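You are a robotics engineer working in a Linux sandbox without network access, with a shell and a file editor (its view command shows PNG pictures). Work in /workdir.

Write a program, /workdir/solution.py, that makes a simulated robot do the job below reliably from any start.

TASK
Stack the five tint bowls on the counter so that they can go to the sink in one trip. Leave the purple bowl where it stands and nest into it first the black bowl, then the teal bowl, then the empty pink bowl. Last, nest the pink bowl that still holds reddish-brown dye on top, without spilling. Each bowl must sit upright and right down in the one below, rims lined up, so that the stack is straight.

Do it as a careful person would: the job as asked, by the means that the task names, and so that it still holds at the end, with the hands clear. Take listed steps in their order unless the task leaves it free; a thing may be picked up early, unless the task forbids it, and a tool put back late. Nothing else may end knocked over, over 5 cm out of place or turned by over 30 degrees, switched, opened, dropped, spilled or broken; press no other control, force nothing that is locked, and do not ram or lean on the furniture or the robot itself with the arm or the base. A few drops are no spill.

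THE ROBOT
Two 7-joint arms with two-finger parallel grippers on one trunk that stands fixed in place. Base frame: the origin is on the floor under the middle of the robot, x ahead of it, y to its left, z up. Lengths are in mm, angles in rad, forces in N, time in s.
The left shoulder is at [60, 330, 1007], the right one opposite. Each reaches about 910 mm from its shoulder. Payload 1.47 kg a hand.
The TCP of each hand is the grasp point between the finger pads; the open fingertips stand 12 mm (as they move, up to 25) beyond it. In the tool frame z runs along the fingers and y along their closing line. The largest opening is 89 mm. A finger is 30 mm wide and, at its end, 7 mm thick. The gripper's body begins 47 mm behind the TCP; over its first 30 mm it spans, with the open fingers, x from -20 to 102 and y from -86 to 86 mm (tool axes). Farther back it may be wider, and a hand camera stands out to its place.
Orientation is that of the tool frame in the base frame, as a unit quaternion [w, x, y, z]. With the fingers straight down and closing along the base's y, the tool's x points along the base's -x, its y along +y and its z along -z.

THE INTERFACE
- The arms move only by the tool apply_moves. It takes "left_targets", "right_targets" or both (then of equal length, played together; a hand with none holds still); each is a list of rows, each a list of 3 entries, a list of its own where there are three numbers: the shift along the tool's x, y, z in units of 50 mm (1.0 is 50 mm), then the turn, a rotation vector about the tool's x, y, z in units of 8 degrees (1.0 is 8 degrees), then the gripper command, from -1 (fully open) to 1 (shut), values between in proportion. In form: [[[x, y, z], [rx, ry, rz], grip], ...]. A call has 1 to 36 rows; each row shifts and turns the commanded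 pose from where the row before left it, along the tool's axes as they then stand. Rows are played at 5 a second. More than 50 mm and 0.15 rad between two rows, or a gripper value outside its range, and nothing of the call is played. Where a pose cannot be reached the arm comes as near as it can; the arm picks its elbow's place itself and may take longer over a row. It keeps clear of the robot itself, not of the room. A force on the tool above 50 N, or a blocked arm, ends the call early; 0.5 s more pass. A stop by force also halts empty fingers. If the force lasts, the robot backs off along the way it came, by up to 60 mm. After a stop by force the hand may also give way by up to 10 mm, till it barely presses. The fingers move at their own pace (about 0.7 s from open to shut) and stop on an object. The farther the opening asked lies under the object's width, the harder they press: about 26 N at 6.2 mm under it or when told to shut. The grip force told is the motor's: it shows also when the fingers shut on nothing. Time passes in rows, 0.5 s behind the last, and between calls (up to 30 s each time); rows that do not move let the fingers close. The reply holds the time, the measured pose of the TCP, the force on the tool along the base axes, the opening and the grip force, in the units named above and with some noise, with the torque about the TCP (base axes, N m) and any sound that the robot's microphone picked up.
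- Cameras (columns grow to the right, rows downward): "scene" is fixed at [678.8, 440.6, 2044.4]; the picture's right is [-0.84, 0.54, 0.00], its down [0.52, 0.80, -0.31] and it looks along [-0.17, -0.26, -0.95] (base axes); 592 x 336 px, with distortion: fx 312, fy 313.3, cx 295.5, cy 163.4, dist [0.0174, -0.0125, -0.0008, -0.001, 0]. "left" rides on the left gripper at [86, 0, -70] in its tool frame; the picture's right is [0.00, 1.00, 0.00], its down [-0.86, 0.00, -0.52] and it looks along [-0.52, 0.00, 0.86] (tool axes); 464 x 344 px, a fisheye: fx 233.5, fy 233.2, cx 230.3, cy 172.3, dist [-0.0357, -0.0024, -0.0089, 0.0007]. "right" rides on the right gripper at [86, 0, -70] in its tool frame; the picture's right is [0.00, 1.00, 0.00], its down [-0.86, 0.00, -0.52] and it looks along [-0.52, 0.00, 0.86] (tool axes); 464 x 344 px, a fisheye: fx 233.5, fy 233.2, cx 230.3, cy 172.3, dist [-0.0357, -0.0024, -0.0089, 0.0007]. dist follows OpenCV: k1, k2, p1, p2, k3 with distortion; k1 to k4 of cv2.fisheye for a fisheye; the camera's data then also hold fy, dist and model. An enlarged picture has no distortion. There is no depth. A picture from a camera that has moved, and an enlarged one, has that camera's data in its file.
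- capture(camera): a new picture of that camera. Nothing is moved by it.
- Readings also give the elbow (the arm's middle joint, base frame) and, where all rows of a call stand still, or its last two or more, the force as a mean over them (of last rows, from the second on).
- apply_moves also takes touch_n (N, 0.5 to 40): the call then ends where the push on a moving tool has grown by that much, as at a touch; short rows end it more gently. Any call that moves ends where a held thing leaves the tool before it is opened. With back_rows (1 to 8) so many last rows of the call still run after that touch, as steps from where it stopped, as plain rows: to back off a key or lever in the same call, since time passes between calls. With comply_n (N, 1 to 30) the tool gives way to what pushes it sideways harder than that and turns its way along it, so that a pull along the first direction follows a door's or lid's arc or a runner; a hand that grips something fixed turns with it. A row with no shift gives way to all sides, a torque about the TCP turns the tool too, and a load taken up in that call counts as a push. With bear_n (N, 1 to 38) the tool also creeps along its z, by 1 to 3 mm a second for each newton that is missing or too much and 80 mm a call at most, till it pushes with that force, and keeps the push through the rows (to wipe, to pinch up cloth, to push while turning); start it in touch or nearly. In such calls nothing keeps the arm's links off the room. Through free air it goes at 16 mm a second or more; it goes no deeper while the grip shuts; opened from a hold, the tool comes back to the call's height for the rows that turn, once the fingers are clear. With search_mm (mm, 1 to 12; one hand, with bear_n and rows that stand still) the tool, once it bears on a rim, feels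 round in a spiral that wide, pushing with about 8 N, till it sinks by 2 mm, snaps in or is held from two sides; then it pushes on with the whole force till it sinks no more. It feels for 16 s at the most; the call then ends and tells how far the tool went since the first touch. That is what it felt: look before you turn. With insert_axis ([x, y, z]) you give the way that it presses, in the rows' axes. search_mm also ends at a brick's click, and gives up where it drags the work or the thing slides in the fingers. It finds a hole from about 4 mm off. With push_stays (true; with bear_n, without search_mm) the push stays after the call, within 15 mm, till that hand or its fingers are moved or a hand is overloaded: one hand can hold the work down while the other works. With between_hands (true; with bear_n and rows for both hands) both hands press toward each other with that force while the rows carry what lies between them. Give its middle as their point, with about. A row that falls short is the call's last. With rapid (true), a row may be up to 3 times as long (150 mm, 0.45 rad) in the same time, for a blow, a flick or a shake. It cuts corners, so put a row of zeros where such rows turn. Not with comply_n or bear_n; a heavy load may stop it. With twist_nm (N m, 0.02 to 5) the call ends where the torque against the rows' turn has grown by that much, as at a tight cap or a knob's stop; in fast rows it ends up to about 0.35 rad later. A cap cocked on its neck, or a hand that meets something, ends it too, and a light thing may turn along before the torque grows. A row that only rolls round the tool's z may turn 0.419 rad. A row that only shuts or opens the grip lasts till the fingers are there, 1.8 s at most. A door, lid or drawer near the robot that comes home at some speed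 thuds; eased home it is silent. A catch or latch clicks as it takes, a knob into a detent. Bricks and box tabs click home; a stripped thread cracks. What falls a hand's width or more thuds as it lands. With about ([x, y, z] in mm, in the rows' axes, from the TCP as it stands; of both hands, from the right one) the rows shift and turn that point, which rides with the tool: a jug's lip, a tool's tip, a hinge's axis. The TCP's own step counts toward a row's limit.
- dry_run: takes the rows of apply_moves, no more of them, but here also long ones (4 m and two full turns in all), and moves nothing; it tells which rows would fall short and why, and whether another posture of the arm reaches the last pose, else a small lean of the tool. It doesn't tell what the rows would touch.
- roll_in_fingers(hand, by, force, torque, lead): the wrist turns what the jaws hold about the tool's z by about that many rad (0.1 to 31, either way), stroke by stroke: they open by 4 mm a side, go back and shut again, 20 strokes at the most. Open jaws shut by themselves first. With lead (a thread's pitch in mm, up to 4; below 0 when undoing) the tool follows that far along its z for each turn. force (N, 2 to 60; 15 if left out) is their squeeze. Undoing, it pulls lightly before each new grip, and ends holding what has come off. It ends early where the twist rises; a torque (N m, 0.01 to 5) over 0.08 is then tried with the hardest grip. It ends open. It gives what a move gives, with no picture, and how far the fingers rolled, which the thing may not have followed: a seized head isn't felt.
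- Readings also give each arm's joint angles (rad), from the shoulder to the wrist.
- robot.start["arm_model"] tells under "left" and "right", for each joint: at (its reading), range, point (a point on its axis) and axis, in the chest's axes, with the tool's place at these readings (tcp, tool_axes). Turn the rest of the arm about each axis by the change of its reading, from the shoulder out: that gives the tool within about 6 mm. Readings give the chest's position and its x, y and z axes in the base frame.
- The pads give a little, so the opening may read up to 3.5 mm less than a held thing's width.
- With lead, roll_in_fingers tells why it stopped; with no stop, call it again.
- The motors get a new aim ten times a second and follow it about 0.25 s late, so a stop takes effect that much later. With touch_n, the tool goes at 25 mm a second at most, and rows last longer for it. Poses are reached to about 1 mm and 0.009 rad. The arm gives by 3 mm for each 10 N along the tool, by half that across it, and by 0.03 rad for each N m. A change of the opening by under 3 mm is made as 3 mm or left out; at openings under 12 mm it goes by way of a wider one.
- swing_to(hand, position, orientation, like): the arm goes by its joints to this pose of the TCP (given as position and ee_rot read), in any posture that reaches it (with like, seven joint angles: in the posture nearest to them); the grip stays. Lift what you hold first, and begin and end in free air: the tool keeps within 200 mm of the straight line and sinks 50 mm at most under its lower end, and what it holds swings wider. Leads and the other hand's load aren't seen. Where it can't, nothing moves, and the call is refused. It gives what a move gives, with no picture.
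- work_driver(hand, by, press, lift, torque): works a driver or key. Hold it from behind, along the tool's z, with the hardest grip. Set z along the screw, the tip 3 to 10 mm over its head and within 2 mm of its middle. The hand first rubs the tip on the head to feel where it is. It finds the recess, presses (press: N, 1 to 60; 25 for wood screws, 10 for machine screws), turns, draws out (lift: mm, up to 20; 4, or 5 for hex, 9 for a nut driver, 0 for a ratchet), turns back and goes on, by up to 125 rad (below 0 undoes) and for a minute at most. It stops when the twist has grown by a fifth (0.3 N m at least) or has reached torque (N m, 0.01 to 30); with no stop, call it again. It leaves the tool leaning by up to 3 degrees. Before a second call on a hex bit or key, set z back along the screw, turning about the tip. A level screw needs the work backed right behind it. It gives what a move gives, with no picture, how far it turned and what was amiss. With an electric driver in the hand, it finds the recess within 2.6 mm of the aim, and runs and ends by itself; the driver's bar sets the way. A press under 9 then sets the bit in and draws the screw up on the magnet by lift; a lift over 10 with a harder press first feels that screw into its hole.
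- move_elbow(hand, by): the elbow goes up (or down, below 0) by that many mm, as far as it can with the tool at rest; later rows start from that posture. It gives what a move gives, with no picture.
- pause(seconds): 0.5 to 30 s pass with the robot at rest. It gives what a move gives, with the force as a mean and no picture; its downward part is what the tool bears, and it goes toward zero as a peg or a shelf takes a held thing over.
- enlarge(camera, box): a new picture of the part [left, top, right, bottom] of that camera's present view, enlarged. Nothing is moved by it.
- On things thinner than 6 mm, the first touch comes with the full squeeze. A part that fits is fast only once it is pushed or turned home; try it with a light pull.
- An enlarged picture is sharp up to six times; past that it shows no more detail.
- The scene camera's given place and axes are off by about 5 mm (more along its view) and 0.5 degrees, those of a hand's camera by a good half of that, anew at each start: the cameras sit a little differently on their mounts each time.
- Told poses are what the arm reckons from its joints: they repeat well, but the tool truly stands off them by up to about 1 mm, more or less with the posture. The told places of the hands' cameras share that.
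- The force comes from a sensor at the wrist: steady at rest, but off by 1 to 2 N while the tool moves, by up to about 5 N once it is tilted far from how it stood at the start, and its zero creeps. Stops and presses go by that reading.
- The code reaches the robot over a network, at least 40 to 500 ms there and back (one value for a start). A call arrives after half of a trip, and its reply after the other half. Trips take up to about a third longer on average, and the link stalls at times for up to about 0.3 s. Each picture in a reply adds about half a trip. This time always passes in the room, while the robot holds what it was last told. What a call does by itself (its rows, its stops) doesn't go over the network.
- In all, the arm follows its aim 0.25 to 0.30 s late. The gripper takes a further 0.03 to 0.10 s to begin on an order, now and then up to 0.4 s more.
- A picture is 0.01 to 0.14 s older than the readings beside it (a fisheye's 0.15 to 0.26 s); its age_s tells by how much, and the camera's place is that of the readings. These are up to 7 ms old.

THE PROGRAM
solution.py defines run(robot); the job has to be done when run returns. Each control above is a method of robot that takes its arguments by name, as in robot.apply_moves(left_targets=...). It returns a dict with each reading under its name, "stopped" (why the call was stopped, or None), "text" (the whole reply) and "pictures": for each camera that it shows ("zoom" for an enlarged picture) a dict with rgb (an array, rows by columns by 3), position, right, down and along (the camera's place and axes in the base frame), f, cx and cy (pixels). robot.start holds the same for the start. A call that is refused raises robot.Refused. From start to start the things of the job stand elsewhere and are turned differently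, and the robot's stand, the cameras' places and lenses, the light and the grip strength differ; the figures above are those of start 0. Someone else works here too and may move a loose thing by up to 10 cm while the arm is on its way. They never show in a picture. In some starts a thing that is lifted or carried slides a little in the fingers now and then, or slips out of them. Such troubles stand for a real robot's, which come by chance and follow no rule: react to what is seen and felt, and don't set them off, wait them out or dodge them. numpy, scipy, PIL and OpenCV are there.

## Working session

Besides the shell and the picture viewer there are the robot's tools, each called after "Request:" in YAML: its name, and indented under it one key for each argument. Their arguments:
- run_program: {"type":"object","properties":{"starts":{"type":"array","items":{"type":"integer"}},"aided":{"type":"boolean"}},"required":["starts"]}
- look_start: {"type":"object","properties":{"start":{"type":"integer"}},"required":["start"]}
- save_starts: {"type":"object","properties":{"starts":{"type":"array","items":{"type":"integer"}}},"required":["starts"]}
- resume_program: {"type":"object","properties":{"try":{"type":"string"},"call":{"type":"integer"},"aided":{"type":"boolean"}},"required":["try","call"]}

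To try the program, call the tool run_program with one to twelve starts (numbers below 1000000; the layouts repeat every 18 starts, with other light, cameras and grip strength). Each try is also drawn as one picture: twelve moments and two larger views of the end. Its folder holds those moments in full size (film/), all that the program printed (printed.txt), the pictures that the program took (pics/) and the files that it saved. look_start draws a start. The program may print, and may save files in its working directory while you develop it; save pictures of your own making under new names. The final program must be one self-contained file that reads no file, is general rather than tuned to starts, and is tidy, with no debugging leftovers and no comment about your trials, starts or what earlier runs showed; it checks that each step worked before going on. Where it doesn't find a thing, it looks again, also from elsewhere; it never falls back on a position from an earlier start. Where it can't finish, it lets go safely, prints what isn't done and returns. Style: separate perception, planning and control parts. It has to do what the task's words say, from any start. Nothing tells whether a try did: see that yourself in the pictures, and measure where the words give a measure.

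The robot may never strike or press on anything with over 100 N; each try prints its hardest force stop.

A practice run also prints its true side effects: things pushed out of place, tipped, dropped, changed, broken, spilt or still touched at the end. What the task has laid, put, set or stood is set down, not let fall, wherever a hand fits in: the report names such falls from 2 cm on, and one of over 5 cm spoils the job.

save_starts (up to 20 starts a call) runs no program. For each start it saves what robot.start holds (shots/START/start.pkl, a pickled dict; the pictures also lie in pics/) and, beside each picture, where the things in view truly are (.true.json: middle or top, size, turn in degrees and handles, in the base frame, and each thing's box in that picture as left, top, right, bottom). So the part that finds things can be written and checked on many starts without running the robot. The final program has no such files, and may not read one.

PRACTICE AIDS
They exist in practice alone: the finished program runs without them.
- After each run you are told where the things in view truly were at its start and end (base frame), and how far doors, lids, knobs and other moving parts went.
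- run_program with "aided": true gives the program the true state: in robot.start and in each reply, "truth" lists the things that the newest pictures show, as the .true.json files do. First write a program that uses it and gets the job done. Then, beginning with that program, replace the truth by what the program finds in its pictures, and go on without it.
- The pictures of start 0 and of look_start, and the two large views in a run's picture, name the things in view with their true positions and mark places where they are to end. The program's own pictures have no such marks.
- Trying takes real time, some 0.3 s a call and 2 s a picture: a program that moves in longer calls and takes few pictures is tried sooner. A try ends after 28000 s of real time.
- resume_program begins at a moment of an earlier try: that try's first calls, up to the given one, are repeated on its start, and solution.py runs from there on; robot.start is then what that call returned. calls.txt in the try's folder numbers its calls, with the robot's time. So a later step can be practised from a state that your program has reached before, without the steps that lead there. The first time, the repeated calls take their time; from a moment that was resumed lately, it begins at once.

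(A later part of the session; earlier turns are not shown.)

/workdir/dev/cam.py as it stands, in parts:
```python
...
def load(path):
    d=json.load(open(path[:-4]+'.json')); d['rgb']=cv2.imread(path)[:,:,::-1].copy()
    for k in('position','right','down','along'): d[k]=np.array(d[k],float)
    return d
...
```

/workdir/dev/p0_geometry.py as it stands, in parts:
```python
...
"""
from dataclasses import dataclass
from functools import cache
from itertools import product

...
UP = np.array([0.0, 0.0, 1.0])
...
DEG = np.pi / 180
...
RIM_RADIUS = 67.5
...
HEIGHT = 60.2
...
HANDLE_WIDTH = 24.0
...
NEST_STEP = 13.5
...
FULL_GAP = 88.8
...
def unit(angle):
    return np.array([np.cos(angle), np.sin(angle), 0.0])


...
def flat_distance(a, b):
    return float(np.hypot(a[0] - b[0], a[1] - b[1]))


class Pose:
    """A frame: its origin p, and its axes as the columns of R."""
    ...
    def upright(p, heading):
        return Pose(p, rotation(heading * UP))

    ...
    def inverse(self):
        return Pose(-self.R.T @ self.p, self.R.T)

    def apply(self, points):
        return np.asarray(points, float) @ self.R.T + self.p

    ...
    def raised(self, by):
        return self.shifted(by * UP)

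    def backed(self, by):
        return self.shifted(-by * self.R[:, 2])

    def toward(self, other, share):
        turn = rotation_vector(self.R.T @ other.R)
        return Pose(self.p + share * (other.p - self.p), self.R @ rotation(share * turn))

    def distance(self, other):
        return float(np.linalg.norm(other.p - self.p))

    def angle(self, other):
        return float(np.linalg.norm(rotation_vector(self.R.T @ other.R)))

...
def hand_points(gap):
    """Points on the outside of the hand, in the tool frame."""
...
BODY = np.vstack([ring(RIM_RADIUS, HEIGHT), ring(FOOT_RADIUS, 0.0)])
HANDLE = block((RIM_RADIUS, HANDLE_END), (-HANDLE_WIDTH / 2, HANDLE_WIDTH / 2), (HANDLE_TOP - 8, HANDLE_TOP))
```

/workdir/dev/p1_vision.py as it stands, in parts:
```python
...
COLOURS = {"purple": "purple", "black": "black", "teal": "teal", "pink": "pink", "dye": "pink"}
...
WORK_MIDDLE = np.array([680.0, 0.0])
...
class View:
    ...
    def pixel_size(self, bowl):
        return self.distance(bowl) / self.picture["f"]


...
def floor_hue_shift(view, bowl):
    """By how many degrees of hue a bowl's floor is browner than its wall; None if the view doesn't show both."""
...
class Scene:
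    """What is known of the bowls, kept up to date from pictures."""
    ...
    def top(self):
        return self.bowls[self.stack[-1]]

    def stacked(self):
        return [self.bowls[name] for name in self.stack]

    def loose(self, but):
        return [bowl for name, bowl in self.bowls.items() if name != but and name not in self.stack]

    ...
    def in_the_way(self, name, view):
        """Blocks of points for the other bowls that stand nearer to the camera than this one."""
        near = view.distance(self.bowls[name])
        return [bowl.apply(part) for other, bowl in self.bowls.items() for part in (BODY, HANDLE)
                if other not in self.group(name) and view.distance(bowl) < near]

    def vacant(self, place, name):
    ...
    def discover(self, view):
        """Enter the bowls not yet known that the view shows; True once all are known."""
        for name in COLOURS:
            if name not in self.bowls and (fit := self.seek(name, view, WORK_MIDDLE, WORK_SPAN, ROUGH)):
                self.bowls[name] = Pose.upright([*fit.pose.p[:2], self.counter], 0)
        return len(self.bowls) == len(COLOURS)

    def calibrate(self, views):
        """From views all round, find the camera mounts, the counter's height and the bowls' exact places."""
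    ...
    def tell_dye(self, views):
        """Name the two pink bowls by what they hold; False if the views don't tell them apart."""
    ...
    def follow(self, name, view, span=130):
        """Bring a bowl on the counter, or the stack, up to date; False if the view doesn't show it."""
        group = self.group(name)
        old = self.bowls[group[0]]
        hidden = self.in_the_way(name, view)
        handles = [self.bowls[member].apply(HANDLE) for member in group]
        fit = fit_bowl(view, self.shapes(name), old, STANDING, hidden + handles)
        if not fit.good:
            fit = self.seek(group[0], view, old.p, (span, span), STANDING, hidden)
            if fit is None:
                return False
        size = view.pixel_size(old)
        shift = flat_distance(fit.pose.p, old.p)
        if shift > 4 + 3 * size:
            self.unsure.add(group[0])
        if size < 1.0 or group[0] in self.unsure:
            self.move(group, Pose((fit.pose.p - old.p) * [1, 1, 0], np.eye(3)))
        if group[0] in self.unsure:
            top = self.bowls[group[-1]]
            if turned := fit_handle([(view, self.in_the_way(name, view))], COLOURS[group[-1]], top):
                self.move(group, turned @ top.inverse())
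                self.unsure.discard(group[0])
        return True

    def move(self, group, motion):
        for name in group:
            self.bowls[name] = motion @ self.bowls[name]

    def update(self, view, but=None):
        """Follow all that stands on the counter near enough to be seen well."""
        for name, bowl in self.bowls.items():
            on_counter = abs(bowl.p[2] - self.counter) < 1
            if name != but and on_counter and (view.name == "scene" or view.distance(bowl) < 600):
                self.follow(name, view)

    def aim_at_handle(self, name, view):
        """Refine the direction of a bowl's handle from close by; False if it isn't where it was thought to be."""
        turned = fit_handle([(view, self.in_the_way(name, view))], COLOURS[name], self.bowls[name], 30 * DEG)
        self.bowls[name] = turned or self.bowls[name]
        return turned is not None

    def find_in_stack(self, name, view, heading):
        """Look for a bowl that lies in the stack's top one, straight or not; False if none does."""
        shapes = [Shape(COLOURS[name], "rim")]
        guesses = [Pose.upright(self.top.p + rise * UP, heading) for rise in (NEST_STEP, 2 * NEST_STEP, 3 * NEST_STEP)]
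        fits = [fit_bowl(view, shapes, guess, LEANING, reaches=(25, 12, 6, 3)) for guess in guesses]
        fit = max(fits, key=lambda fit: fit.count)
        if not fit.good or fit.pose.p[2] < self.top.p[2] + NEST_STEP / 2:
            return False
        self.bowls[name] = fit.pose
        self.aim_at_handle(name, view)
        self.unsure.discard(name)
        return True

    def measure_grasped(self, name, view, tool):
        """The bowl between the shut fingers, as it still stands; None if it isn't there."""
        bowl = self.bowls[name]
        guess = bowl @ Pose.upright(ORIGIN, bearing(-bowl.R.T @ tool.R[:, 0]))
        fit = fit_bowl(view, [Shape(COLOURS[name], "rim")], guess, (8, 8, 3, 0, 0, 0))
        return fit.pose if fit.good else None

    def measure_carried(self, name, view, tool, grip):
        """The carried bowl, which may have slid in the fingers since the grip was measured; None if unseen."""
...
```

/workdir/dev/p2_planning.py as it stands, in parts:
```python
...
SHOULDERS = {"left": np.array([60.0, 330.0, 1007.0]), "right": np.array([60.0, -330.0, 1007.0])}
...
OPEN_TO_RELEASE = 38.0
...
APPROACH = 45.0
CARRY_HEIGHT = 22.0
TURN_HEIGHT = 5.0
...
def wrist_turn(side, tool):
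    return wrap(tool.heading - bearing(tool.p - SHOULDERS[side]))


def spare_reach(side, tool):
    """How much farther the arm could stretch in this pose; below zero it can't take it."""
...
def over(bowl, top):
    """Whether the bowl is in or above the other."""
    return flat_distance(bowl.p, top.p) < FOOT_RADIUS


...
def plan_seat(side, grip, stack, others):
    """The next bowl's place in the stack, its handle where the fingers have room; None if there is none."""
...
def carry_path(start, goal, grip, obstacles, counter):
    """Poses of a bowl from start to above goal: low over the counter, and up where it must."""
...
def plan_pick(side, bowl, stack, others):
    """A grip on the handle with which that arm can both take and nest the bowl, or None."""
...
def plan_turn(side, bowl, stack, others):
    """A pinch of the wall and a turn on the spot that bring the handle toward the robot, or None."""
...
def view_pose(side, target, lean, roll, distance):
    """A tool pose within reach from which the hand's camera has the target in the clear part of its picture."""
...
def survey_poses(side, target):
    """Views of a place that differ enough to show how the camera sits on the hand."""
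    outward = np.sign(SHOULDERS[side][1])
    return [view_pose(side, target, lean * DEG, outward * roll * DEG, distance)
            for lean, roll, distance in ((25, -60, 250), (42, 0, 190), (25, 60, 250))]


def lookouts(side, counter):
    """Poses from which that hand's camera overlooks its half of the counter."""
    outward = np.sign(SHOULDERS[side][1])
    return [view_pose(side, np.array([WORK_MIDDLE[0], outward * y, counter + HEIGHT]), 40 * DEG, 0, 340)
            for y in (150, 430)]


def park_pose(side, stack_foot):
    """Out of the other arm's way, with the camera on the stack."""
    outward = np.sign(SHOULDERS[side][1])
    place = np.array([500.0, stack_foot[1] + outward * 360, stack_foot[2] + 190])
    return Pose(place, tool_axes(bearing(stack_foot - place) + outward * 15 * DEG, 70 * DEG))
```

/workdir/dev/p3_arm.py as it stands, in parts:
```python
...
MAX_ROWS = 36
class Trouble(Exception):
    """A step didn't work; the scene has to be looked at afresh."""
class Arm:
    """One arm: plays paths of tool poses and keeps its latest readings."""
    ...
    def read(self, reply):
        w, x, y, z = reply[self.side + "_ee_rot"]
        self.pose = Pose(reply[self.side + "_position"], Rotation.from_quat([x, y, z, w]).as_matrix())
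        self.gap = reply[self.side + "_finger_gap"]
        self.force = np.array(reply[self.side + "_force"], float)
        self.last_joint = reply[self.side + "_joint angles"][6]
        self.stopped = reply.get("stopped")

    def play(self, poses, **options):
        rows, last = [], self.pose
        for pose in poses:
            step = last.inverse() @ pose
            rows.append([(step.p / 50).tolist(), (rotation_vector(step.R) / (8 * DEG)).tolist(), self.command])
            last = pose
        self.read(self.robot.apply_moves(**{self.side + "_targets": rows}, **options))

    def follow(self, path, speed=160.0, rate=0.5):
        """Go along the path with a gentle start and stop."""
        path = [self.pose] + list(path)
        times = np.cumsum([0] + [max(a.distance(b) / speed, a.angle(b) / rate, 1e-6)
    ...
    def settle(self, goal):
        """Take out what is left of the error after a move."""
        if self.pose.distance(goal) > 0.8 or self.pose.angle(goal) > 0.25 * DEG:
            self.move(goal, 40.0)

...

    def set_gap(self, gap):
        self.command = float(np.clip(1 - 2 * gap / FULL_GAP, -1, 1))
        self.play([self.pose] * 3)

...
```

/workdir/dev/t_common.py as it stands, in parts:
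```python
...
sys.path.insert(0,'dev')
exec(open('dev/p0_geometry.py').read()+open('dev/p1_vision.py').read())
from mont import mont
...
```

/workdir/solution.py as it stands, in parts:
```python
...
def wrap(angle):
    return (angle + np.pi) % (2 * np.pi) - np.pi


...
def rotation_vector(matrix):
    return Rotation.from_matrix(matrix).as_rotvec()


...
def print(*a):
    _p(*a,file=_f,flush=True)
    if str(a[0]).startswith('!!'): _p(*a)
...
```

```bash
cd /workdir && python3 - <<'E'
s=open('dev/p3_arm.py').read()
s=s.replace("        self.force = np.array(reply[self.side + \"_force\"], float)\n","")
s=s.replace("""        self.read(self.robot.apply_moves(**{self.side + "_targets": rows}, **options))
""","""        try:
            self.read(self.robot.apply_moves(**{self.side + "_targets": rows}, **options))
        except self.robot.Refused as refusal:
            raise Trouble(f"the {self.side} arm refused a move: {refusal}") from refusal
""")
a=s.index("    def set_gap")
s=s[:a]+'''    def order_gap(self, gap):
        """The fingers take this opening during the next move."""
        self.command = float(np.clip(1 - 2 * gap / FULL_GAP, -1, 1))

    def set_gap(self, gap):
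        self.order_gap(gap)
        self.play([self.pose] * 3)

    def creep(self, goal, force, step=4.0):
        """Go slowly to the goal; True if a touch of that force ended the move."""
        count = int(np.clip(max(self.pose.distance(goal) / step, self.pose.angle(goal) / DEG), 2, MAX_ROWS))
        self.play([self.pose.toward(goal, share) for share in np.linspace(0, 1, count + 1)[1:]], touch_n=force)
        return self.stopped is not None
'''
open('dev/p3_arm.py','w').write(s)
s=open('dev/p1_vision.py').read()
s=s.replace('''        """Blocks of points for the other bowls that stand nearer to the camera than this one."""
        near = view.distance(self.bowls[name])
        return [bowl.apply(part) for other, bowl in self.bowls.items() for part in (BODY, HANDLE)
                if other not in self.group(name) and view.distance(bowl) < near]
''','''        """Blocks of points for the other bowls that stand before this one or share its colour."""
        group = self.group(name)
        near = view.distance(self.bowls[name])
        return [bowl.apply(part) for other, bowl in self.bowls.items() for part in (BODY, HANDLE)
                if other not in group and (view.distance(bowl) < near or COLOURS[other] == COLOURS[group[-1]])]
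''')
s=s.replace('''        old = self.bowls[group[0]]
        hidden = self.in_the_way(name, view)
''','''        old = self.bowls[group[0]]
        hidden = self.in_the_way(name, view)
''')
s=s.replace("if size < 1.0 or group[0] in self.unsure:","if (size < 1.0 and fit.count >= 40) or group[0] in self.unsure:")
s=s.replace('''    def move(self, group, motion):''','''    def lose(self, name):
        """Forget what was known of a bowl, or of the stack, but for its rough place."""
        lowest = self.group(name)[0]
        bowl = self.bowls[lowest]
        self.bowls[lowest] = Pose.upright([*bowl.p[:2], self.counter], bowl.heading)
        self.unsure.add(lowest)

    def enter_stack(self, name, heading):
        """Note a bowl as seated; the stack stands where that bowl was seen."""
        place = self.bowls[name].p
        self.move(self.stack, Pose((place - self.top.p) * [1, 1, 0], np.eye(3)))
        self.bowls[name] = Pose.upright(self.top.p + NEST_STEP * UP, heading)
        self.stack.append(name)

    def move(self, group, motion):''')
s=s.replace("def find_in_stack(self, name, view, heading):","def find_in_stack(self, name, view):")
s=s.replace("""        guesses = [Pose.upright(self.top.p + rise * UP, heading) for rise in (NEST_STEP, 2 * NEST_STEP, 3 * NEST_STEP)]
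""","""        heading = self.bowls[name].heading
        guesses = [Pose.upright(self.top.p + steps * NEST_STEP * UP, heading) for steps in (1, 2, 3)]
""")
s=s.replace("""        self.bowls[name] = fit.pose
        self.aim_at_handle(name, view)
        self.unsure.discard(name)
""","""        self.bowls[name] = fit.pose
        self.aim_at_handle(name, view)
        self.unsure.discard(name)
""")
open('dev/p1_vision.py','w').write(s)
E
cat > dev/p4_job.py <<'E'


ATTEMPTS = 12
HOVER = 10.0
TOUCH = 3.0
BUMP = 6.0


@dataclass
class Hold:
    """A bowl in the fingers: the tool's pose in the bowl's frame, and where the bowl was taken."""
    name: str
    grip: Pose
    origin: Pose


class Job:
    """The steps of the job.  One arm works at a time, while the other waits and watches the stack."""

    def __init__(self, robot):
        self.arms = {side: Arm(robot, side) for side in SHOULDERS}
        self.scene = Scene(robot, self.arms)
        self.first_view = self.scene.view("scene", robot.start["pictures"]["scene"])
        self.arm, self.idle = self.arms.values()
        self.hold = None

    # ------------------------------------------------------------------ looking

    def travel(self, arm, goal):
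        arm.travel(goal, self.scene.counter + 4 * NEST_STEP + HEIGHT + 65)

    def park(self, arm):
        middle = self.scene.bowls["purple"].p if "purple" in self.scene.bowls else WORK_MIDDLE
        pose = park_pose(arm.side, np.array([*middle[:2], self.scene.counter]))
        if arm.pose.distance(pose) > 30 or arm.pose.angle(pose) > 10 * DEG:
            self.travel(arm, pose)

    def use(self, side):
        self.arm = self.arms[side]
        self.idle = next(arm for arm in self.arms.values() if arm is not self.arm)
        self.park(self.idle)

    def look_from(self, pose):
        self.travel(self.arm, pose)
        return self.scene.view(self.arm.side)

    def look_around(self, place=None):
        """Views of a place from close by, then of the whole counter from every camera."""
        if place is not None:
            for roll in (0, 50 * DEG):
                yield self.look_from(view_pose(self.arm.side, place + HEIGHT * UP, 38 * DEG, roll, 230))
        for side in self.arms:
            self.use(side)
            self.park(self.arm)
            yield self.scene.view("scene")
            for pose in lookouts(side, self.scene.counter):
                yield self.look_from(pose)

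    def side_for(self, bowl):
        """The arm on a bowl's side of the stack."""
        return "left" if bowl.p[1] > self.scene.top.p[1] else "right"

    def survey(self):
        """Find the five bowls, and fit the cameras to them."""
        scene = self.scene
        for arm in self.arms.values():
            arm.move(Pose([340, SHOULDERS[arm.side][1], scene.counter + 300], arm.pose.R))
        if not any(map(scene.discover, chain([self.first_view], self.look_around()))):
            raise Trouble("not all five bowls were found")
        views = [self.first_view]
        for _ in range(3):
            for side in self.arms:
                self.use(side)
                outward = np.sign(SHOULDERS[side][1])
                target = min(scene.loose(None), key=lambda bowl: abs(bowl.p[1] - scene.top.p[1] - 190 * outward))
                views += [self.look_from(pose) for pose in survey_poses(side, target.p + HEIGHT * UP)]
                self.park(self.arm)
                views.append(scene.view(side))
            if scene.calibrate(views) and scene.tell_dye(views):
                return
            views = list(self.look_around())
        raise Trouble("the bowls couldn't be made out well enough")

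    def relocate(self, name):
        """Find a bowl, or the stack, and its handle again, from as many places as it takes."""
        scene = self.scene
        place = scene.bowls[name].p
        if flat_distance(place, scene.top.p) > 2 * RIM_RADIUS:
            self.use(self.side_for(scene.bowls[name]))
        for view in self.look_around(place):
            scene.update(view, but=name)
            if name not in scene.stack and view.pixel_size(scene.top) < 1.5 and scene.find_in_stack(name, view):
                return
            if scene.follow(name, view, span=300) and name not in scene.unsure:
                return
        raise Trouble(f"the {name} bowl can't be found standing upright")

    # ------------------------------------------------------------------ handling

    def plan(self, name):
        """Choose an arm, and how it takes the bowl: to carry it, or else to turn it first."""
        scene = self.scene
        bowl = scene.bowls[name]
        sides = [self.side_for(bowl)]
        if abs(bowl.p[1] - scene.top.p[1]) < 100:
            sides = [self.arm.side, self.idle.side]
        for planner in (plan_pick,) if over(bowl, scene.top) else (plan_pick, plan_turn):
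            for side in sides:
                if plan := planner(side, bowl, scene.stacked(), scene.loose(name)):
                    self.use(side)
                    return plan
        raise Trouble(f"no grip on the {name} bowl is within reach")

    def approach(self, name, plan):
        """Bring the open fingers to the bowl, after a last look from close by."""
        scene, arm = self.scene, self.arm
        planned = scene.bowls[name]
        arm.order_gap(plan.gap)
        view = self.look_from((planned @ plan.grip).backed(APPROACH))
        scene.update(view, but=name)
        found = scene.find_in_stack(name, view) if over(planned, scene.top) else scene.follow(name, view)
        if not found or not (scene.aim_at_handle(name, view) or isinstance(plan, Turn)):
            raise Trouble(f"the {name} bowl isn't as it was seen before")
        bowl = scene.bowls[name]
        if bowl.distance(planned) > 15 or bowl.angle(planned) > 15 * DEG:
            raise Trouble(f"the {name} bowl has moved")
        tool = bowl @ plan.grip
        arm.settle(tool.backed(APPROACH))
        if arm.creep(tool, BUMP):
            raise Trouble(f"the fingers met the {name} bowl too early")
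        arm.settle(tool)

    def grasp(self, name, plan, least, most):
        self.approach(name, plan)
        self.arm.set_gap(0)
        if not least < self.arm.gap < most:
            raise Trouble(f"the fingers missed the {name} bowl")
        self.hold = Hold(name, plan.grip, self.scene.bowls[name])

    def release(self):
        self.hold = None
        self.arm.set_gap(OPEN_TO_RELEASE)
        self.arm.move(self.arm.pose.backed(APPROACH), 80.0)

    def turn(self, name, plan):
        """Turn a bowl on the spot, lifted just clear of the counter."""
        scene, arm = self.scene, self.arm
        self.grasp(name, plan, 1.5, 12)
        bowl = scene.bowls[name]
        path = [Pose.upright(bowl.p, bowl.heading + angle) for angle in np.linspace(0, plan.angle, 30)]
        arm.move(arm.pose.raised(TURN_HEIGHT), 40.0)
        arm.follow([pose.raised(TURN_HEIGHT) @ plan.grip for pose in path], 100.0, 0.45)
        arm.creep(arm.pose.raised(-TURN_HEIGHT - 1), TOUCH, 1.5)
        scene.bowls[name] = path[-1]
        self.release()
        view = scene.view(arm.side)
        if not scene.follow(name, view):
            raise Trouble(f"the {name} bowl isn't where it was turned")
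        scene.aim_at_handle(name, view)

    def pick(self, name, plan):
        """Take a bowl by its handle, note how it lies in the fingers, and lift it."""
        scene, arm = self.scene, self.arm
        self.grasp(name, plan, HANDLE_WIDTH - 4, HANDLE_WIDTH + 3)
        bowl = scene.measure_grasped(name, scene.view(arm.side), arm.pose)
        if bowl is None:
            raise Trouble(f"the {name} bowl isn't seen in the fingers")
        self.hold.grip = bowl.inverse() @ arm.pose
        arm.move(arm.pose.raised(CARRY_HEIGHT), 60.0)

    def held_pose(self):
        return self.arm.pose @ self.hold.grip.inverse()

    def check_hold(self):
        """Look at the carried bowl and what stands around it; True if it has slid in the fingers."""
        scene, arm, hold = self.scene, self.arm, self.hold
        if abs(arm.gap - HANDLE_WIDTH) > 6:
            raise Trouble(f"the {hold.name} bowl slipped out of the fingers")
        view = scene.view(arm.side)
        bowl = scene.measure_carried(hold.name, view, arm.pose, hold.grip)
        if bowl is None:
            raise Trouble(f"the {hold.name} bowl isn't seen in the fingers")
        grip = bowl.inverse() @ arm.pose
        slid = grip.angle(hold.grip) > 1.0 * DEG or grip.distance(hold.grip) > 4
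        if slid:
            hold.grip = grip
        scene.bowls[hold.name] = self.held_pose()
        scene.update(view, but=hold.name)
        return slid

    def path_to(self, goal):
        obstacles = self.scene.stacked() + self.scene.loose(self.hold.name)
        return carry_path(self.held_pose(), goal, self.hold.grip, obstacles, self.scene.counter)

    def carry_along(self, path):
        self.arm.follow([pose @ self.hold.grip for pose in path], 110.0, 0.4)

    def bring_over_stack(self):
        """Carry the bowl, level, to above its seat; look before the climb and again at the top."""
        scene = self.scene
        for _ in range(10):
            self.check_hold()
            bowl = self.held_pose()
            if over(bowl, scene.top):
                if not any(scene.follow("purple", scene.view(camera)) for camera in (self.idle.side, "scene")):
                    scene.lose("purple")
                    raise Trouble("the stack isn't where it stood")
            seat = plan_seat(self.arm.side, self.hold.grip, scene.stacked(), scene.loose(self.hold.name))
            if seat is None:
                raise Trouble(f"the {self.arm.side} arm can't reach the stack with this grip")
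            if flat_distance(bowl.p, seat.pose.p) < 5 and bowl.angle(seat.pose) < 5 * DEG:
                return seat.pose
            path = self.path_to(seat.pose)
            low = list(takewhile(lambda pose: pose.p[2] < scene.counter + CARRY_HEIGHT + 10, path))
            self.carry_along(low if len(low) > 4 else path)
        raise Trouble(f"the {self.hold.name} bowl didn't come to rest over the stack")

    def lower_into(self, seat):
        """Lower the bowl till the stack takes it, level and all the way down."""
        arm, hold = self.arm, self.hold
        for _ in range(5):
            arm.settle(Pose([*seat.p[:2], max(self.held_pose().p[2], seat.p[2] + HOVER)], seat.R) @ hold.grip)
            bumped = arm.creep(seat.raised(HOVER) @ hold.grip, TOUCH)
            if self.check_hold() or bumped:
                arm.move(arm.pose.raised(HOVER * bumped), 60.0)
                continue
            arm.settle(seat.raised(HOVER) @ hold.grip)
            touched = arm.creep(seat.raised(-8) @ hold.grip, TOUCH, 1.5)
            if not self.check_hold() and touched and self.held_pose().p[2] < seat.p[2] + 5:
                return
            arm.move(arm.pose.raised(HOVER), 60.0)
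        raise Trouble(f"the {hold.name} bowl doesn't go down into the stack")

    def put_back(self):
        """Set down what is held, where it came from if the arm can, and draw the hand back."""
        if self.hold and self.arm.gap > 1.5:
            if flat_distance(self.held_pose().p, self.hold.origin.p) > 10:
                with suppress(Trouble):
                    self.carry_along(self.path_to(self.hold.origin))
            self.arm.creep(self.arm.pose.raised(self.scene.counter - 4 - self.held_pose().p[2]), TOUCH)
        if self.hold:
            self.scene.bowls[self.hold.name] = self.held_pose()
        with suppress(Trouble):
            self.release()

    # ------------------------------------------------------------------ the job

    def advance(self, name, tolerance):
        """Take the next step with a bowl: turn it, or nest it and see that it sits."""
        scene = self.scene
        scene.update(scene.view("scene"))
        for other in ("purple", name):
            if other in scene.unsure:
                self.relocate(other)
        plan = self.plan(name)
        if isinstance(plan, Turn):
            self.turn(name, plan)
            return
        self.pick(name, plan)
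        seat = self.bring_over_stack()
        self.lower_into(seat)
        self.release()
        if not scene.find_in_stack(name, scene.view(self.arm.side)):
            raise Trouble(f"the {name} bowl isn't seen in the stack")
        bowl = scene.bowls[name]
        if bowl.tilt < 3.5 * DEG * tolerance and bowl.distance(seat) < 6 * tolerance:
            scene.enter_stack(name, seat.heading)

    def nest(self, name):
        for attempt in range(ATTEMPTS):
            try:
                self.advance(name, 1 + attempt / ATTEMPTS)
            except Trouble as trouble:
                print(f"Trying again: {trouble}.")
                self.put_back()
                self.scene.lose(name)
            if name in self.scene.stack:
                return
        raise Trouble(f"the {name} bowl couldn't be nested")

    def finish(self):
        """Take both hands clear."""
        for arm in (self.arm, self.idle):
            with suppress(Trouble):
                self.park(arm)


def run(robot):
    job = Job(robot)
    try:
        job.survey()
        for name in list(COLOURS)[1:]:
            job.nest(name)
        print("The five bowls are stacked.")
    except Trouble as trouble:
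        left = [name for name in COLOURS if name not in job.scene.stack]
        print(f"Not done: {trouble}. Still to nest: {', '.join(left)}.")
    job.finish()
E
sed -i 's/^from dataclasses import dataclass$/from contextlib import suppress\nfrom dataclasses import dataclass/; s/^from itertools import product/from itertools import chain, product, takewhile/' dev/p0_geometry.py
cat > dev/build.sh <<'E'
#!/bin/sh
cd /workdir
cat dev/p0_geometry.py dev/p1_vision.py dev/p2_planning.py dev/p3_arm.py dev/p4_job.py > solution.py
for f in "$@"; do cat dev/$f.py >> solution.py; done
E
chmod +x dev/build.sh; dev/build.sh
cat > dev/t_plan.py <<'E'
import json,time,sys
sys.path.insert(0,'.')
from solution import *
def layout(s):
    b={}
    for t in json.load(open(f'shots/{s}/pics/000_scene.true.json'))['things']:
        if 'centre' in t and t['name'].endswith('tint bowl'):
            c=np.array(t['centre'])-18.5*unit(t['yaw']*DEG)-31*UP; n=t['name'].split()[0]
            if n=='pink' and c[1]<0: n='dye'
            b[n]=Pose.upright(c,t['yaw']*DEG)
        if t['name']=='purple tint bowl' and 'top' in t: b['purple']=Pose.upright(np.array(t['top'])-4*UP,t['yaw']*DEG)
    return b
def plan_all(b):
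    st=['purple']; out=[]
    for n,side in [('black','left'),('teal','right'),('pink','left'),('dye','right')]:
        o=f'{n} {b[n].heading/DEG:.0f}:'
        for i in range(5):
            S=[b[k] for k in st]; O=[v for k,v in b.items() if k not in st and k!=n]
            p=plan_pick(side,b[n],S,O)
            if p:
                seat=plan_seat(side,p.grip,S,O).pose; o+=f' pick{np.degrees(np.arccos(-p.grip.R[2,2])):.0f}>{seat.heading/DEG%360:.0f}'
                path=carry_path(b[n],seat,p.grip,S+O,905); m=min(spare_reach(side,q@p.grip) for q in path); o+=f'({m:.0f})'
                b[n]=seat; st.append(n); break
            p=plan_turn(side,b[n],S,O)
            if not p: o+=' NONE'; break
            o+=f' turn{p.angle/DEG:.0f}'; b[n]=Pose.upright(b[n].p,b[n].heading+p.angle)
        else: o+=' NONE'
        out.append(o)
    return ' | '.join(out)
if __name__=='__main__':
  for s in range(18):
    t0=time.time(); b=layout(s)
    sv=[round(min(spare_reach(side,p) for p in survey_poses(side,b[n].p+60*UP)+lookouts(side,905))) for n,side in(('black','left'),('teal','right'))]
    print(s,plan_all(b),sv,round(time.time()-t0,1))
  for side in SHOULDERS:
    for p in survey_poses(side,np.array([750,SHOULDERS[side][1]*.6,965]))+lookouts(side,905): print(side,p.p.round(),round(wrist_turn(side,p)/DEG),p.apply(hand_points(88))[:,2].min().round())
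E
python3 dev/t_plan.py
```

```text
0 black 0: turn150 pick45>144(247) | teal 14: turn-150 pick45>216(156) | pink 82: turn120 pick45>180(234) | dye 92: pick45>216(111) [193, 205] 0.3
1 black -86: turn-100 pick45>144(226) | teal -136: pick45>216(185) | pink -44: turn-120 pick45>180(192) | dye -88: pick25>216(29) [169, 174] 0.2
2 black 0: turn150 pick45>144(198) | teal -10: turn-150 pick45>216(159) | pink 139: pick45>180(126) | dye -107: pick45>216(62) [157, 141] 0.2
3 black 99: pick45>164(117) | teal -23: turn-150 pick45>200(212) | pink -72: pick45>128(69) | dye -34: turn-150 pick45>200(200) [160, 205] 0.2
4 black -2: turn150 pick45>144(161) | teal 0: turn-140 pick45>216(125) | pink -46: turn-120 pick45>180(138) | dye 166: pick45>216(115) [160, 109] 0.2
5 black 36: turn140 pick45>144(181) | teal 165: pick45>216(163) | pink 77: turn120 pick45>180(146) | dye -25: turn-150 pick45>216(152) [196, 112] 0.2
6 black -94: turn-90 pick45>146(139) | teal -175: pick45>218(91) | pink 99: turn90 pick45>182(116) | dye -163: pick45>218(81) [77, 63] 0.1
7 black 0: turn160 pick45>144(191) | teal 0: turn-160 pick45>216(186) | pink 174: pick45>180(148) | dye -161: pick45>216(174) [156, 158] 0.2
8 black 0: turn140 pick45>144(150) | teal 70: turn130 pick45>216(97) | pink -45: turn-120 pick45>180(137) | dye -156: pick45>216(87) [112, 134] 0.3
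9 black -1: turn150 pick45>144(173) | teal -74: turn-90 pick45>216(171) | pink -70: turn-100 pick45>180(133) | dye 85: turn80 pick45>216(160) [141, 129] 0.4
10 black 77: pick34>144(34) | teal -111: pick45>216(193) | pink 0: turn-150 pick45>180(199) | dye 95: pick45>216(134) [195, 153] 0.2
11 black 0: turn160 pick45>144(202) | teal 104: pick45>216(25) | pink 90: turn90 pick45>180(157) | dye -42: turn-150 pick45>216(185) [166, 147] 0.4
12 black 6: turn140 pick45>144(198) | teal -73: turn-90 pick45>216(133) | pink 125: pick45>180(88) | dye -36: turn-140 pick45>216(123) [118, 84] 0.3
13 black 0: turn150 pick45>180(209) | teal -3: turn-150 pick45>216(114) | pink 45: turn150 pick45>144(191) | dye -148: pick45>216(104) [155, 169] 0.4
14 black -11: turn160 pick45>162(196) | teal -167: pick45>234(119) | pink -81: pick45>162(86) | dye -162: pick45>198(134) [178, 95] 0.2
15 black 19: turn150 pick45>137(285) | teal 0: turn-150 pick45>209(262) | pink 66: turn130 pick45>173(257) | dye -90: pick45>209(73) [205, 205] 0.5
16 black 164: pick45>144(267) | teal -1: turn-160 pick45>216(261) | pink -101: pick45>180(178) | dye -118: pick45>216(160) [186, 205] 0.2
17 black 16: turn150 pick45>163(207) | teal 10: turn-160 pick45>199(201) | pink 101: pick45>127(52) | dye -180: pick45>235(153) [176, 173] 0.3
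left [ 687.  217. 1113.] 62 1068.0
left [ 669.  213. 1034.] 0 1005.0
left [ 685.  204. 1113.] -62 1068.0
left [ 559.  185. 1180.] 0 1151.0
left [ 556.  410. 1180.] 0 1151.0
right [ 687. -217. 1113.] -62 1068.0
right [ 669. -213. 1034.] 0 1005.0
right [ 685. -204. 1113.] 62 1068.0
right [ 559. -185. 1180.] 0 1151.0
right [ 556. -410. 1180.] 0 1151.0
```

```bash
cd /workdir && cat > dev/dbg.py <<'E'


# ---------------- development logging (not part of the final program) ----------------
import pickle, builtins, traceback
_f = open('dbg.txt', 'w'); np.set_printoptions(suppress=True, precision=1)
def D(*a): builtins.print(*a, file=_f, flush=True)
def print(*a): D('!!', *a); builtins.print(*a)
LOG = []; TR = {}; CLK = [0]; INFO = {}
def truth_in(r, scene):
    for t in r.get('truth') or []:
        if t['name'] == 'purple tint bowl' and 'top' in t: TR['purple'] = Pose.upright(np.array(t['top']) - 4 * UP, t['yaw'] * DEG)
        if 'centre' in t and t['name'].endswith('tint bowl') and not t['name'].startswith('purple'):
            c = np.array(t['centre']) - 18.5 * unit(t['yaw'] * DEG) - 31 * UP; n = t['name'].split()[0]
            if n == 'pink' and 'dye' in TR and 'pink' in TR:
                if flat_distance(TR['dye'].p, TR['pink'].p) < 20 or flat_distance(c, TR['pink'].p) < 20:
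                    if c[2] > TR['pink'].p[2] + 6 and 'pink' in scene.stack: n = 'dye'
                elif 'pink' in scene.stack or np.linalg.norm(c - TR['dye'].p) < 30: n = 'dye'
            elif n == 'pink' and c[1] < 0: n = 'dye'
            TR[n] = Pose.upright(c, t['yaw'] * DEG); INFO[n] = (t['tilt'], t['foot_top_z'])
class Proxy:
    def __init__(s, robot): s.r = robot; s.start = robot.start; s.Refused = robot.Refused; s.scene = None; s.last = None
    def capture(s, camera):
        r = s.r.capture(camera=camera); truth_in(r, s.scene); s.last = r
        LOG.append(dict(cam=camera, pic=r['pictures'][camera], truth=r.get('truth'), bowls={n: (v.p, v.R) for n, v in s.scene.bowls.items()},
                        true={n: (v.p, v.heading) for n, v in TR.items()}, stack=list(s.scene.stack), counter=s.scene.counter,
                        mounts={k: (m.p, m.R) for k, m in s.scene.mounts.items()}, hands={k: (a.pose.p, a.pose.R, a.gap) for k, a in s.scene.arms.items()}))
        D(f'      pic {len(LOG) - 1} {camera} t={CLK[0]}')
        return r
    def apply_moves(s, **k):
        r = s.r.apply_moves(**k); CLK[0] = r['clock']
        if r['stopped']:
            side = 'left' if 'left_targets' in k else 'right'
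            D('      stop:', r['stopped'][:60], np.array(r[side + '_position']), np.array(r[side + '_force']), r[side + '_finger_gap'])
        return r
def err(n, pose):
    if n not in TR: return ''
    return f"{n} err {pose.p - TR[n].p} {wrap(pose.heading - TR[n].heading) / DEG:.1f} tilt {pose.tilt / DEG:.1f}/{INFO.get(n, ['?'])[0]}"
def hook(cls, name, after):
    f = getattr(cls, name)
    def g(self, *a, **k):
        r = f(self, *a, **k); after(self, r, *a); return r
    setattr(cls, name, g)
hook(Scene, 'calibrate', lambda s, r, v: [D('calibrate', r, round(s.counter, 1), s.unsure)] + [D('   ', k, m.p, rotation_vector(m.R) / DEG * 10) for k, m in s.mounts.items()])
hook(Scene, 'tell_dye', lambda s, r, v: [D('tell_dye', r, {n: [round(x) for x in (floor_hue_shift(w, s.bowls[n]) for w in v) if x is not None] for n in ('pink', 'dye')})] + [D('   ', err(n, b)) for n, b in s.bowls.items()])
hook(Job, 'plan', lambda s, r, n: D('==', n, s.arm.side, type(r).__name__, round(getattr(r, 'angle', 0) / DEG), round(np.arccos(-r.grip.R[2, 2]) / DEG)))
hook(Job, 'approach', lambda s, r, n, p: D('   approach', err(n, s.scene.bowls[n])))
hook(Job, 'grasp', lambda s, r, n, *a: D('   gap', s.arm.gap))
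hook(Job, 'turn', lambda s, r, n, p: D('   turned', err(n, s.scene.bowls[n])))
hook(Job, 'check_hold', lambda s, r: D('   hold', 'SLID' if r else '', err(s.hold.name, s.held_pose()), 'lean', round(np.arccos(-s.hold.grip.R[2, 2]) / DEG, 1), 'z', round(s.held_pose().p[2] - s.scene.top.p[2], 1)))
hook(Job, 'bring_over_stack', lambda s, r: D('   over', err(s.scene.stack[-1], s.scene.top), 'rel', round(wrap(r.heading - TR[s.scene.stack[-1]].heading) / DEG) if TR else ''))
hook(Scene, 'find_in_stack', lambda s, r, n, v: D('   in stack', r, err(n, s.bowls[n]), s.bowls[n].p - s.top.p, s.bowls[n].R.T @ UP / DEG))
hook(Scene, 'enter_stack', lambda s, r, n, h: D('   STACK', [(k, (TR[k].p - TR['purple'].p).round(1).tolist(), INFO.get(k, [0])[0]) for k in s.stack] if TR else s.stack))
_follow = Scene.follow
def follow(self, name, view, span=130):
    old = self.bowls[name]; r = _follow(self, name, view, span); new = self.bowls[name]
    if old.distance(new) > 3 or old.angle(new) > 3 * DEG: D('      MOVED?', name, view.name, new.p - old.p, round(old.angle(new) / DEG), err(name, new))
    return r
Scene.follow = follow
_init = Scene.__init__
def init(self, robot, arms): _init(self, robot, arms); robot.scene = self; truth_in(robot.start, self)
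Scene.__init__ = init
_run = run
def run(robot):
    LOG.append(dict(cam='scene', pic=robot.start['pictures']['scene'], hands={}))
    try: _run(Proxy(robot))
    except Exception: D(traceback.format_exc()); raise
    finally: D('end', CLK[0]); pickle.dump(LOG, open('log.pkl', 'wb'))
E
dev/build.sh
cat > dev/t_disc.py <<'E'
import pickle,sys,time,glob
sys.path.insert(0,'.'); sys.path.insert(0,'dev')
from solution import *
from t_plan import layout
np.set_printoptions(precision=0,suppress=True)
class R: pass
for s in range(18):
    r=R(); r.start=pickle.load(open(f'shots/{s}/start.pkl','rb')); j=Job(r); t0=time.time()
    ok=j.scene.discover(j.first_view); b=layout(s); ok2=ok and j.scene.tell_dye([j.first_view])
    print(s,ok,ok2,{n:round(flat_distance(v.p,b[n].p)) for n,v in j.scene.bowls.items()},[floor_hue_shift(j.first_view,j.scene.bowls[n]) for n in('pink','dye') if n in j.scene.bowls],round(time.time()-t0,1))
E
python3 dev/t_disc.py
```

```text
0 True True {'purple': 11, 'black': 0, 'teal': 4, 'pink': 4, 'dye': 8} [-1.76019287109375, 27.7135009765625] 0.3
1 True True {'purple': 3, 'black': 8, 'teal': 5, 'pink': 11, 'dye': 9} [-2.515533447265625, 24.354522705078125] 0.6
2 True True {'purple': 16, 'black': 17, 'teal': 5, 'pink': 8, 'dye': 2} [0.278350830078125, 26.323654174804688] 0.3
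3 True True {'purple': 5, 'black': 3, 'teal': 8, 'pink': 8, 'dye': 12} [-0.83477783203125, 27.519729614257812] 0.3
4 True True {'purple': 1, 'black': 6, 'teal': 9, 'pink': 11, 'dye': 10} [0.251556396484375, 24.797500610351562] 0.3
5 True True {'purple': 13, 'black': 6, 'teal': 16, 'pink': 5, 'dye': 14} [0.82208251953125, 25.978851318359375] 0.3
6 True True {'purple': 19, 'black': 18, 'teal': 10, 'pink': 15, 'dye': 10} [-1.43585205078125, 26.479263305664062] 0.3
7 True True {'purple': 8, 'black': 9, 'teal': 12, 'pink': 10, 'dye': 12} [-0.383880615234375, 23.153167724609375] 0.3
8 True True {'purple': 15, 'black': 12, 'teal': 11, 'pink': 11, 'dye': 15} [0.35687255859375, 25.9459228515625] 0.3
9 True True {'purple': 10, 'black': 13, 'teal': 8, 'pink': 13, 'dye': 14} [0.563751220703125, 23.731658935546875] 0.3
10 True True {'purple': 7, 'black': 11, 'teal': 9, 'pink': 5, 'dye': 10} [-0.685150146484375, 27.179656982421875] 0.2
11 True True {'purple': 15, 'black': 8, 'teal': 17, 'pink': 6, 'dye': 12} [-0.438232421875, 26.492218017578125] 0.2
12 True True {'purple': 11, 'black': 4, 'teal': 12, 'pink': 4, 'dye': 12} [-3.442779541015625, 27.486419677734375] 0.2
13 True True {'purple': 7, 'black': 6, 'teal': 1, 'pink': 11, 'dye': 4} [0.5712890625, 23.64208984375] 0.2
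14 True True {'purple': 10, 'black': 6, 'teal': 7, 'pink': 6, 'dye': 8} [-1.735382080078125, 22.10418701171875] 0.2
15 True True {'purple': 7, 'black': 7, 'teal': 6, 'pink': 9, 'dye': 8} [-3.361602783203125, 23.690078735351562] 0.2
16 True True {'purple': 5, 'black': 9, 'teal': 2, 'pink': 12, 'dye': 4} [-1.791534423828125, 22.197998046875] 0.2
17 True True {'purple': 8, 'black': 7, 'teal': 12, 'pink': 6, 'dye': 15} [-1.742919921875, 23.397262573242188] 0.2
```

```bash
cd /workdir && dev/build.sh dbg && python3 -c "import ast;ast.parse(open('solution.py').read())"
```

```text
(no output)
```

Request:
run_program:
  starts: [0,12,13]
  aided: true

```text
start 0: the program ran to its end; ended at 334 s after 162 calls; force stops 0; side effects: none; picture: runs/008_start0/film.png
truly, at the start (base frame, mm): black tint bowl middle [649.0, 304.0, 936.0], turned 0.0 degrees; purple tint bowl top [690.0, 124.0, 909.0], turned 0.0 degrees; teal tint bowl middle [575.0, -101.0, 936.0], turned 14.0 degrees; black bowl top [630.0, 304.0, 909.0], turned 0.0 degrees; pink tint bowl middle [602.0, 541.0, 936.0], turned 82.0 degrees; teal bowl top [557.0, -106.0, 909.0], turned 14.0 degrees; pink tint bowl middle [589.0, -340.0, 936.0], turned 92.0 degrees; pink tint bowl top [599.0, 523.0, 909.0], turned 82.0 degrees
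truly, at the end (base frame, mm): black tint bowl middle [675.0, 135.0, 949.0], turned 144.0 degrees; teal tint bowl middle [675.0, 113.0, 963.0], turned -144.0 degrees; black bowl top [691.0, 124.0, 923.0], turned 144.0 degrees; pink tint bowl middle [671.0, 124.0, 978.0], turned -180.0 degrees; teal bowl top [690.0, 124.0, 937.0], turned -144.0 degrees; pink tint bowl middle [675.0, 113.0, 992.0], turned -144.0 degrees; pink tint bowl top [690.0, 124.0, 951.0], turned -180.0 degrees; second purple clip jaw middle [800.0, 444.0, 917.0], turned to -0.0 degrees (shut 0.0, open 28.0); purple sectioning clip middle [799.0, 442.0, 910.0], turned -110.0 degrees; measuring beaker middle [830.0, 560.0, 955.0], turned -90.0 degrees; black tint brush middle [819.0, -251.0, 908.0], turned -86.0 degrees; foil drawer middle [688.0, -163.0, 770.0], slid to 0.0 (shut 0.0, open 352.0); first purple clip jaw middle [830.0, 303.0, 917.0], turned to -0.0 degrees (shut 0.0, open 28.0); purple sectioning clip middle [830.0, 302.0, 910.0], turned -80.0 degrees; tint drawer middle [688.0, 262.0, 770.0], slid to 0.0 (shut 0.0, open 352.0); top roller drawer middle [686.0, 687.0, 757.0], slid to 0.0 (shut 0.0, open 352.0)
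truly, parts that move: foil drawer slides from 0 (shut) to 352 (open) mm: 0 at the start, 0 to 0 on the way, 0 at the end; second purple clip jaw turns from 0 (shut) to 28 (open) degrees: -0 at the start, -0 to -0 on the way, -0 at the end; first purple clip jaw turns from 0 (shut) to 28 (open) degrees: -0 at the start, -0 to -0 on the way, -0 at the end; tint drawer slides from 0 (shut) to 352 (open) mm: 0 at the start, 0 to 0 on the way, 0 at the end; top roller drawer slides from 0 (shut) to 352 (open) mm: 0 at the start, 0 to 0 on the way, 0 at the end; color mixer start button slides from 0 (shut) to 3 (open) mm: -0 at the start, -0 to -0 on the way, -0 at the end; color scale tare button slides from 0 (shut) to 2 (open) mm: -0 at the start, -0 to -0 on the way, -0 at the end
The five bowls are stacked.

start 12: the program ran to its end; ended at 471 s after 280 calls; force stops 0; side effects: purple tint bowl was pushed out of place; picture: runs/008_start12/film.png
truly, at the start (base frame, mm): black tint bowl middle [742.0, 264.0, 936.0], turned 6.0 degrees; purple tint bowl top [740.0, 92.0, 909.0], turned 0.0 degrees; teal tint bowl middle [727.0, -97.0, 936.0], turned -73.0 degrees; black bowl top [724.0, 262.0, 909.0], turned 6.0 degrees; pink tint bowl middle [656.0, 527.0, 936.0], turned 125.0 degrees; teal bowl top [721.0, -79.0, 909.0], turned -73.0 degrees; pink tint bowl middle [683.0, -315.0, 936.0], turned -36.0 degrees; pink tint bowl top [667.0, 512.0, 909.0], turned 125.0 degrees
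truly, at the end (base frame, mm): black tint bowl middle [758.0, 144.0, 949.0], turned 162.0 degrees; purple tint bowl top [776.0, 139.0, 909.0], turned -17.0 degrees; teal tint bowl middle [690.0, -89.0, 936.0], turned -158.0 degrees; black bowl top [776.0, 139.0, 923.0], turned 162.0 degrees; pink tint bowl middle [656.0, 527.0, 936.0], turned 125.0 degrees; teal bowl top [707.0, -82.0, 909.0], turned -158.0 degrees; pink tint bowl middle [683.0, -315.0, 936.0], turned -36.0 degrees; pink tint bowl top [667.0, 512.0, 909.0], turned 125.0 degrees; second purple clip jaw middle [850.0, 412.0, 917.0], turned to -0.0 degrees (shut 0.0, open 28.0); foil drawer middle [738.0, -163.0, 770.0], slid to 0.0 (shut 0.0, open 352.0); purple sectioning clip middle [849.0, 410.0, 910.0], turned -110.0 degrees; measuring beaker middle [880.0, 560.0, 955.0], turned -90.0 degrees; black tint brush middle [869.0, -283.0, 908.0], turned -86.0 degrees
truly, parts that move: foil drawer slides from 0 (shut) to 352 (open) mm: 0 at the start, 0 to 0 on the way, 0 at the end; second purple clip jaw turns from 0 (shut) to 28 (open) degrees: -0 at the start, -0 to -0 on the way, -0 at the end; first purple clip jaw turns from 0 (shut) to 28 (open) degrees: -0 at the start, -0 to -0 on the way, -0 at the end; tint drawer slides from 0 (shut) to 352 (open) mm: 0 at the start, 0 to 0 on the way, 0 at the end; color mixer start button slides from 0 (shut) to 3 (open) mm: -0 at the start, -0 to -0 on the way, -0 at the end; color scale tare button slides from 0 (shut) to 2 (open) mm: -0 at the start, -0 to -0 on the way, -0 at the end
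Trying again: the stack isn't where it stood.
Trying again: the stack isn't where it stood.
Trying again: the stack isn't where it stood.
Trying again: the stack isn't where it stood.
Trying again: the stack isn't where it stood.
Trying again: the teal bowl isn't seen in the fingers.
Trying again: the stack isn't where it stood.
Trying again: the stack isn't where it stood.
Trying again: the stack isn't where it stood.
Trying again: the stack isn't where it stood.
Trying again: the stack isn't where it stood.
Not done: the teal bowl couldn't be nested. Still to nest: teal, pink, dye.

start 13: the program ran to its end; ended at 566 s after 269 calls; force stops 0; side effects: none; picture: runs/008_start13/film.png
truly, at the start (base frame, mm): black tint bowl middle [699.0, 311.0, 936.0], turned 0.0 degrees; purple tint bowl top [740.0, 131.0, 909.0], turned 0.0 degrees; teal tint bowl middle [615.0, -57.0, 936.0], turned -3.0 degrees; black bowl top [680.0, 311.0, 909.0], turned 0.0 degrees; pink tint bowl middle [679.0, 553.0, 936.0], turned 45.0 degrees; teal bowl top [597.0, -56.0, 909.0], turned -3.0 degrees; pink tint bowl middle [710.0, -338.0, 936.0], turned -148.0 degrees; pink tint bowl top [666.0, 540.0, 909.0], turned 45.0 degrees
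truly, at the end (base frame, mm): black tint bowl middle [731.0, 125.0, 950.0], turned -178.0 degrees; teal tint bowl middle [734.0, 116.0, 964.0], turned -150.0 degrees; black bowl top [749.0, 127.0, 923.0], turned -178.0 degrees; pink tint bowl middle [737.0, 138.0, 978.0], turned 137.0 degrees; teal bowl top [750.0, 126.0, 937.0], turned -150.0 degrees; pink tint bowl middle [734.0, 116.0, 992.0], turned -151.0 degrees; pink tint bowl top [750.0, 125.0, 951.0], turned 137.0 degrees; second purple clip jaw middle [850.0, 450.0, 917.0], turned to -0.0 degrees (shut 0.0, open 28.0); purple sectioning clip middle [849.0, 448.0, 910.0], turned -110.0 degrees; foil drawer middle [738.0, -163.0, 770.0], slid to 0.0 (shut 0.0, open 352.0); measuring beaker middle [880.0, 560.0, 955.0], turned -90.0 degrees; black tint brush middle [869.0, -244.0, 908.0], turned -86.0 degrees
truly, parts that move: foil drawer slides from 0 (shut) to 352 (open) mm: 0 at the start, 0 to 0 on the way, 0 at the end; first purple clip jaw turns from 0 (shut) to 28 (open) degrees: -0 at the start, -0 to -0 on the way, -0 at the end; second purple clip jaw turns from 0 (shut) to 28 (open) degrees: -0 at the start, -0 to -0 on the way, -0 at the end; tint drawer slides from 0 (shut) to 352 (open) mm: 0 at the start, 0 to 0 on the way, 0 at the end; color mixer start button slides from 0 (shut) to 3 (open) mm: -0 at the start, -0 to -0 on the way, -0 at the end; color scale tare button slides from 0 (shut) to 2 (open) mm: -0 at the start, -0 to -0 on the way, -0 at the end; top roller drawer slides from 0 (shut) to 352 (open) mm: 0 at the start, 0 to 0 on the way, 0 at the end; top perm drawer slides from 0 (shut) to 352 (open) mm: 0 at the start, 0 to 0 on the way, 0 at the end
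Trying again: the stack isn't where it stood.
Trying again: the stack isn't where it stood.
Trying again: the stack isn't where it stood.
Trying again: the stack isn't where it stood.
Trying again: the stack isn't where it stood.
The five bowls are stacked.
```

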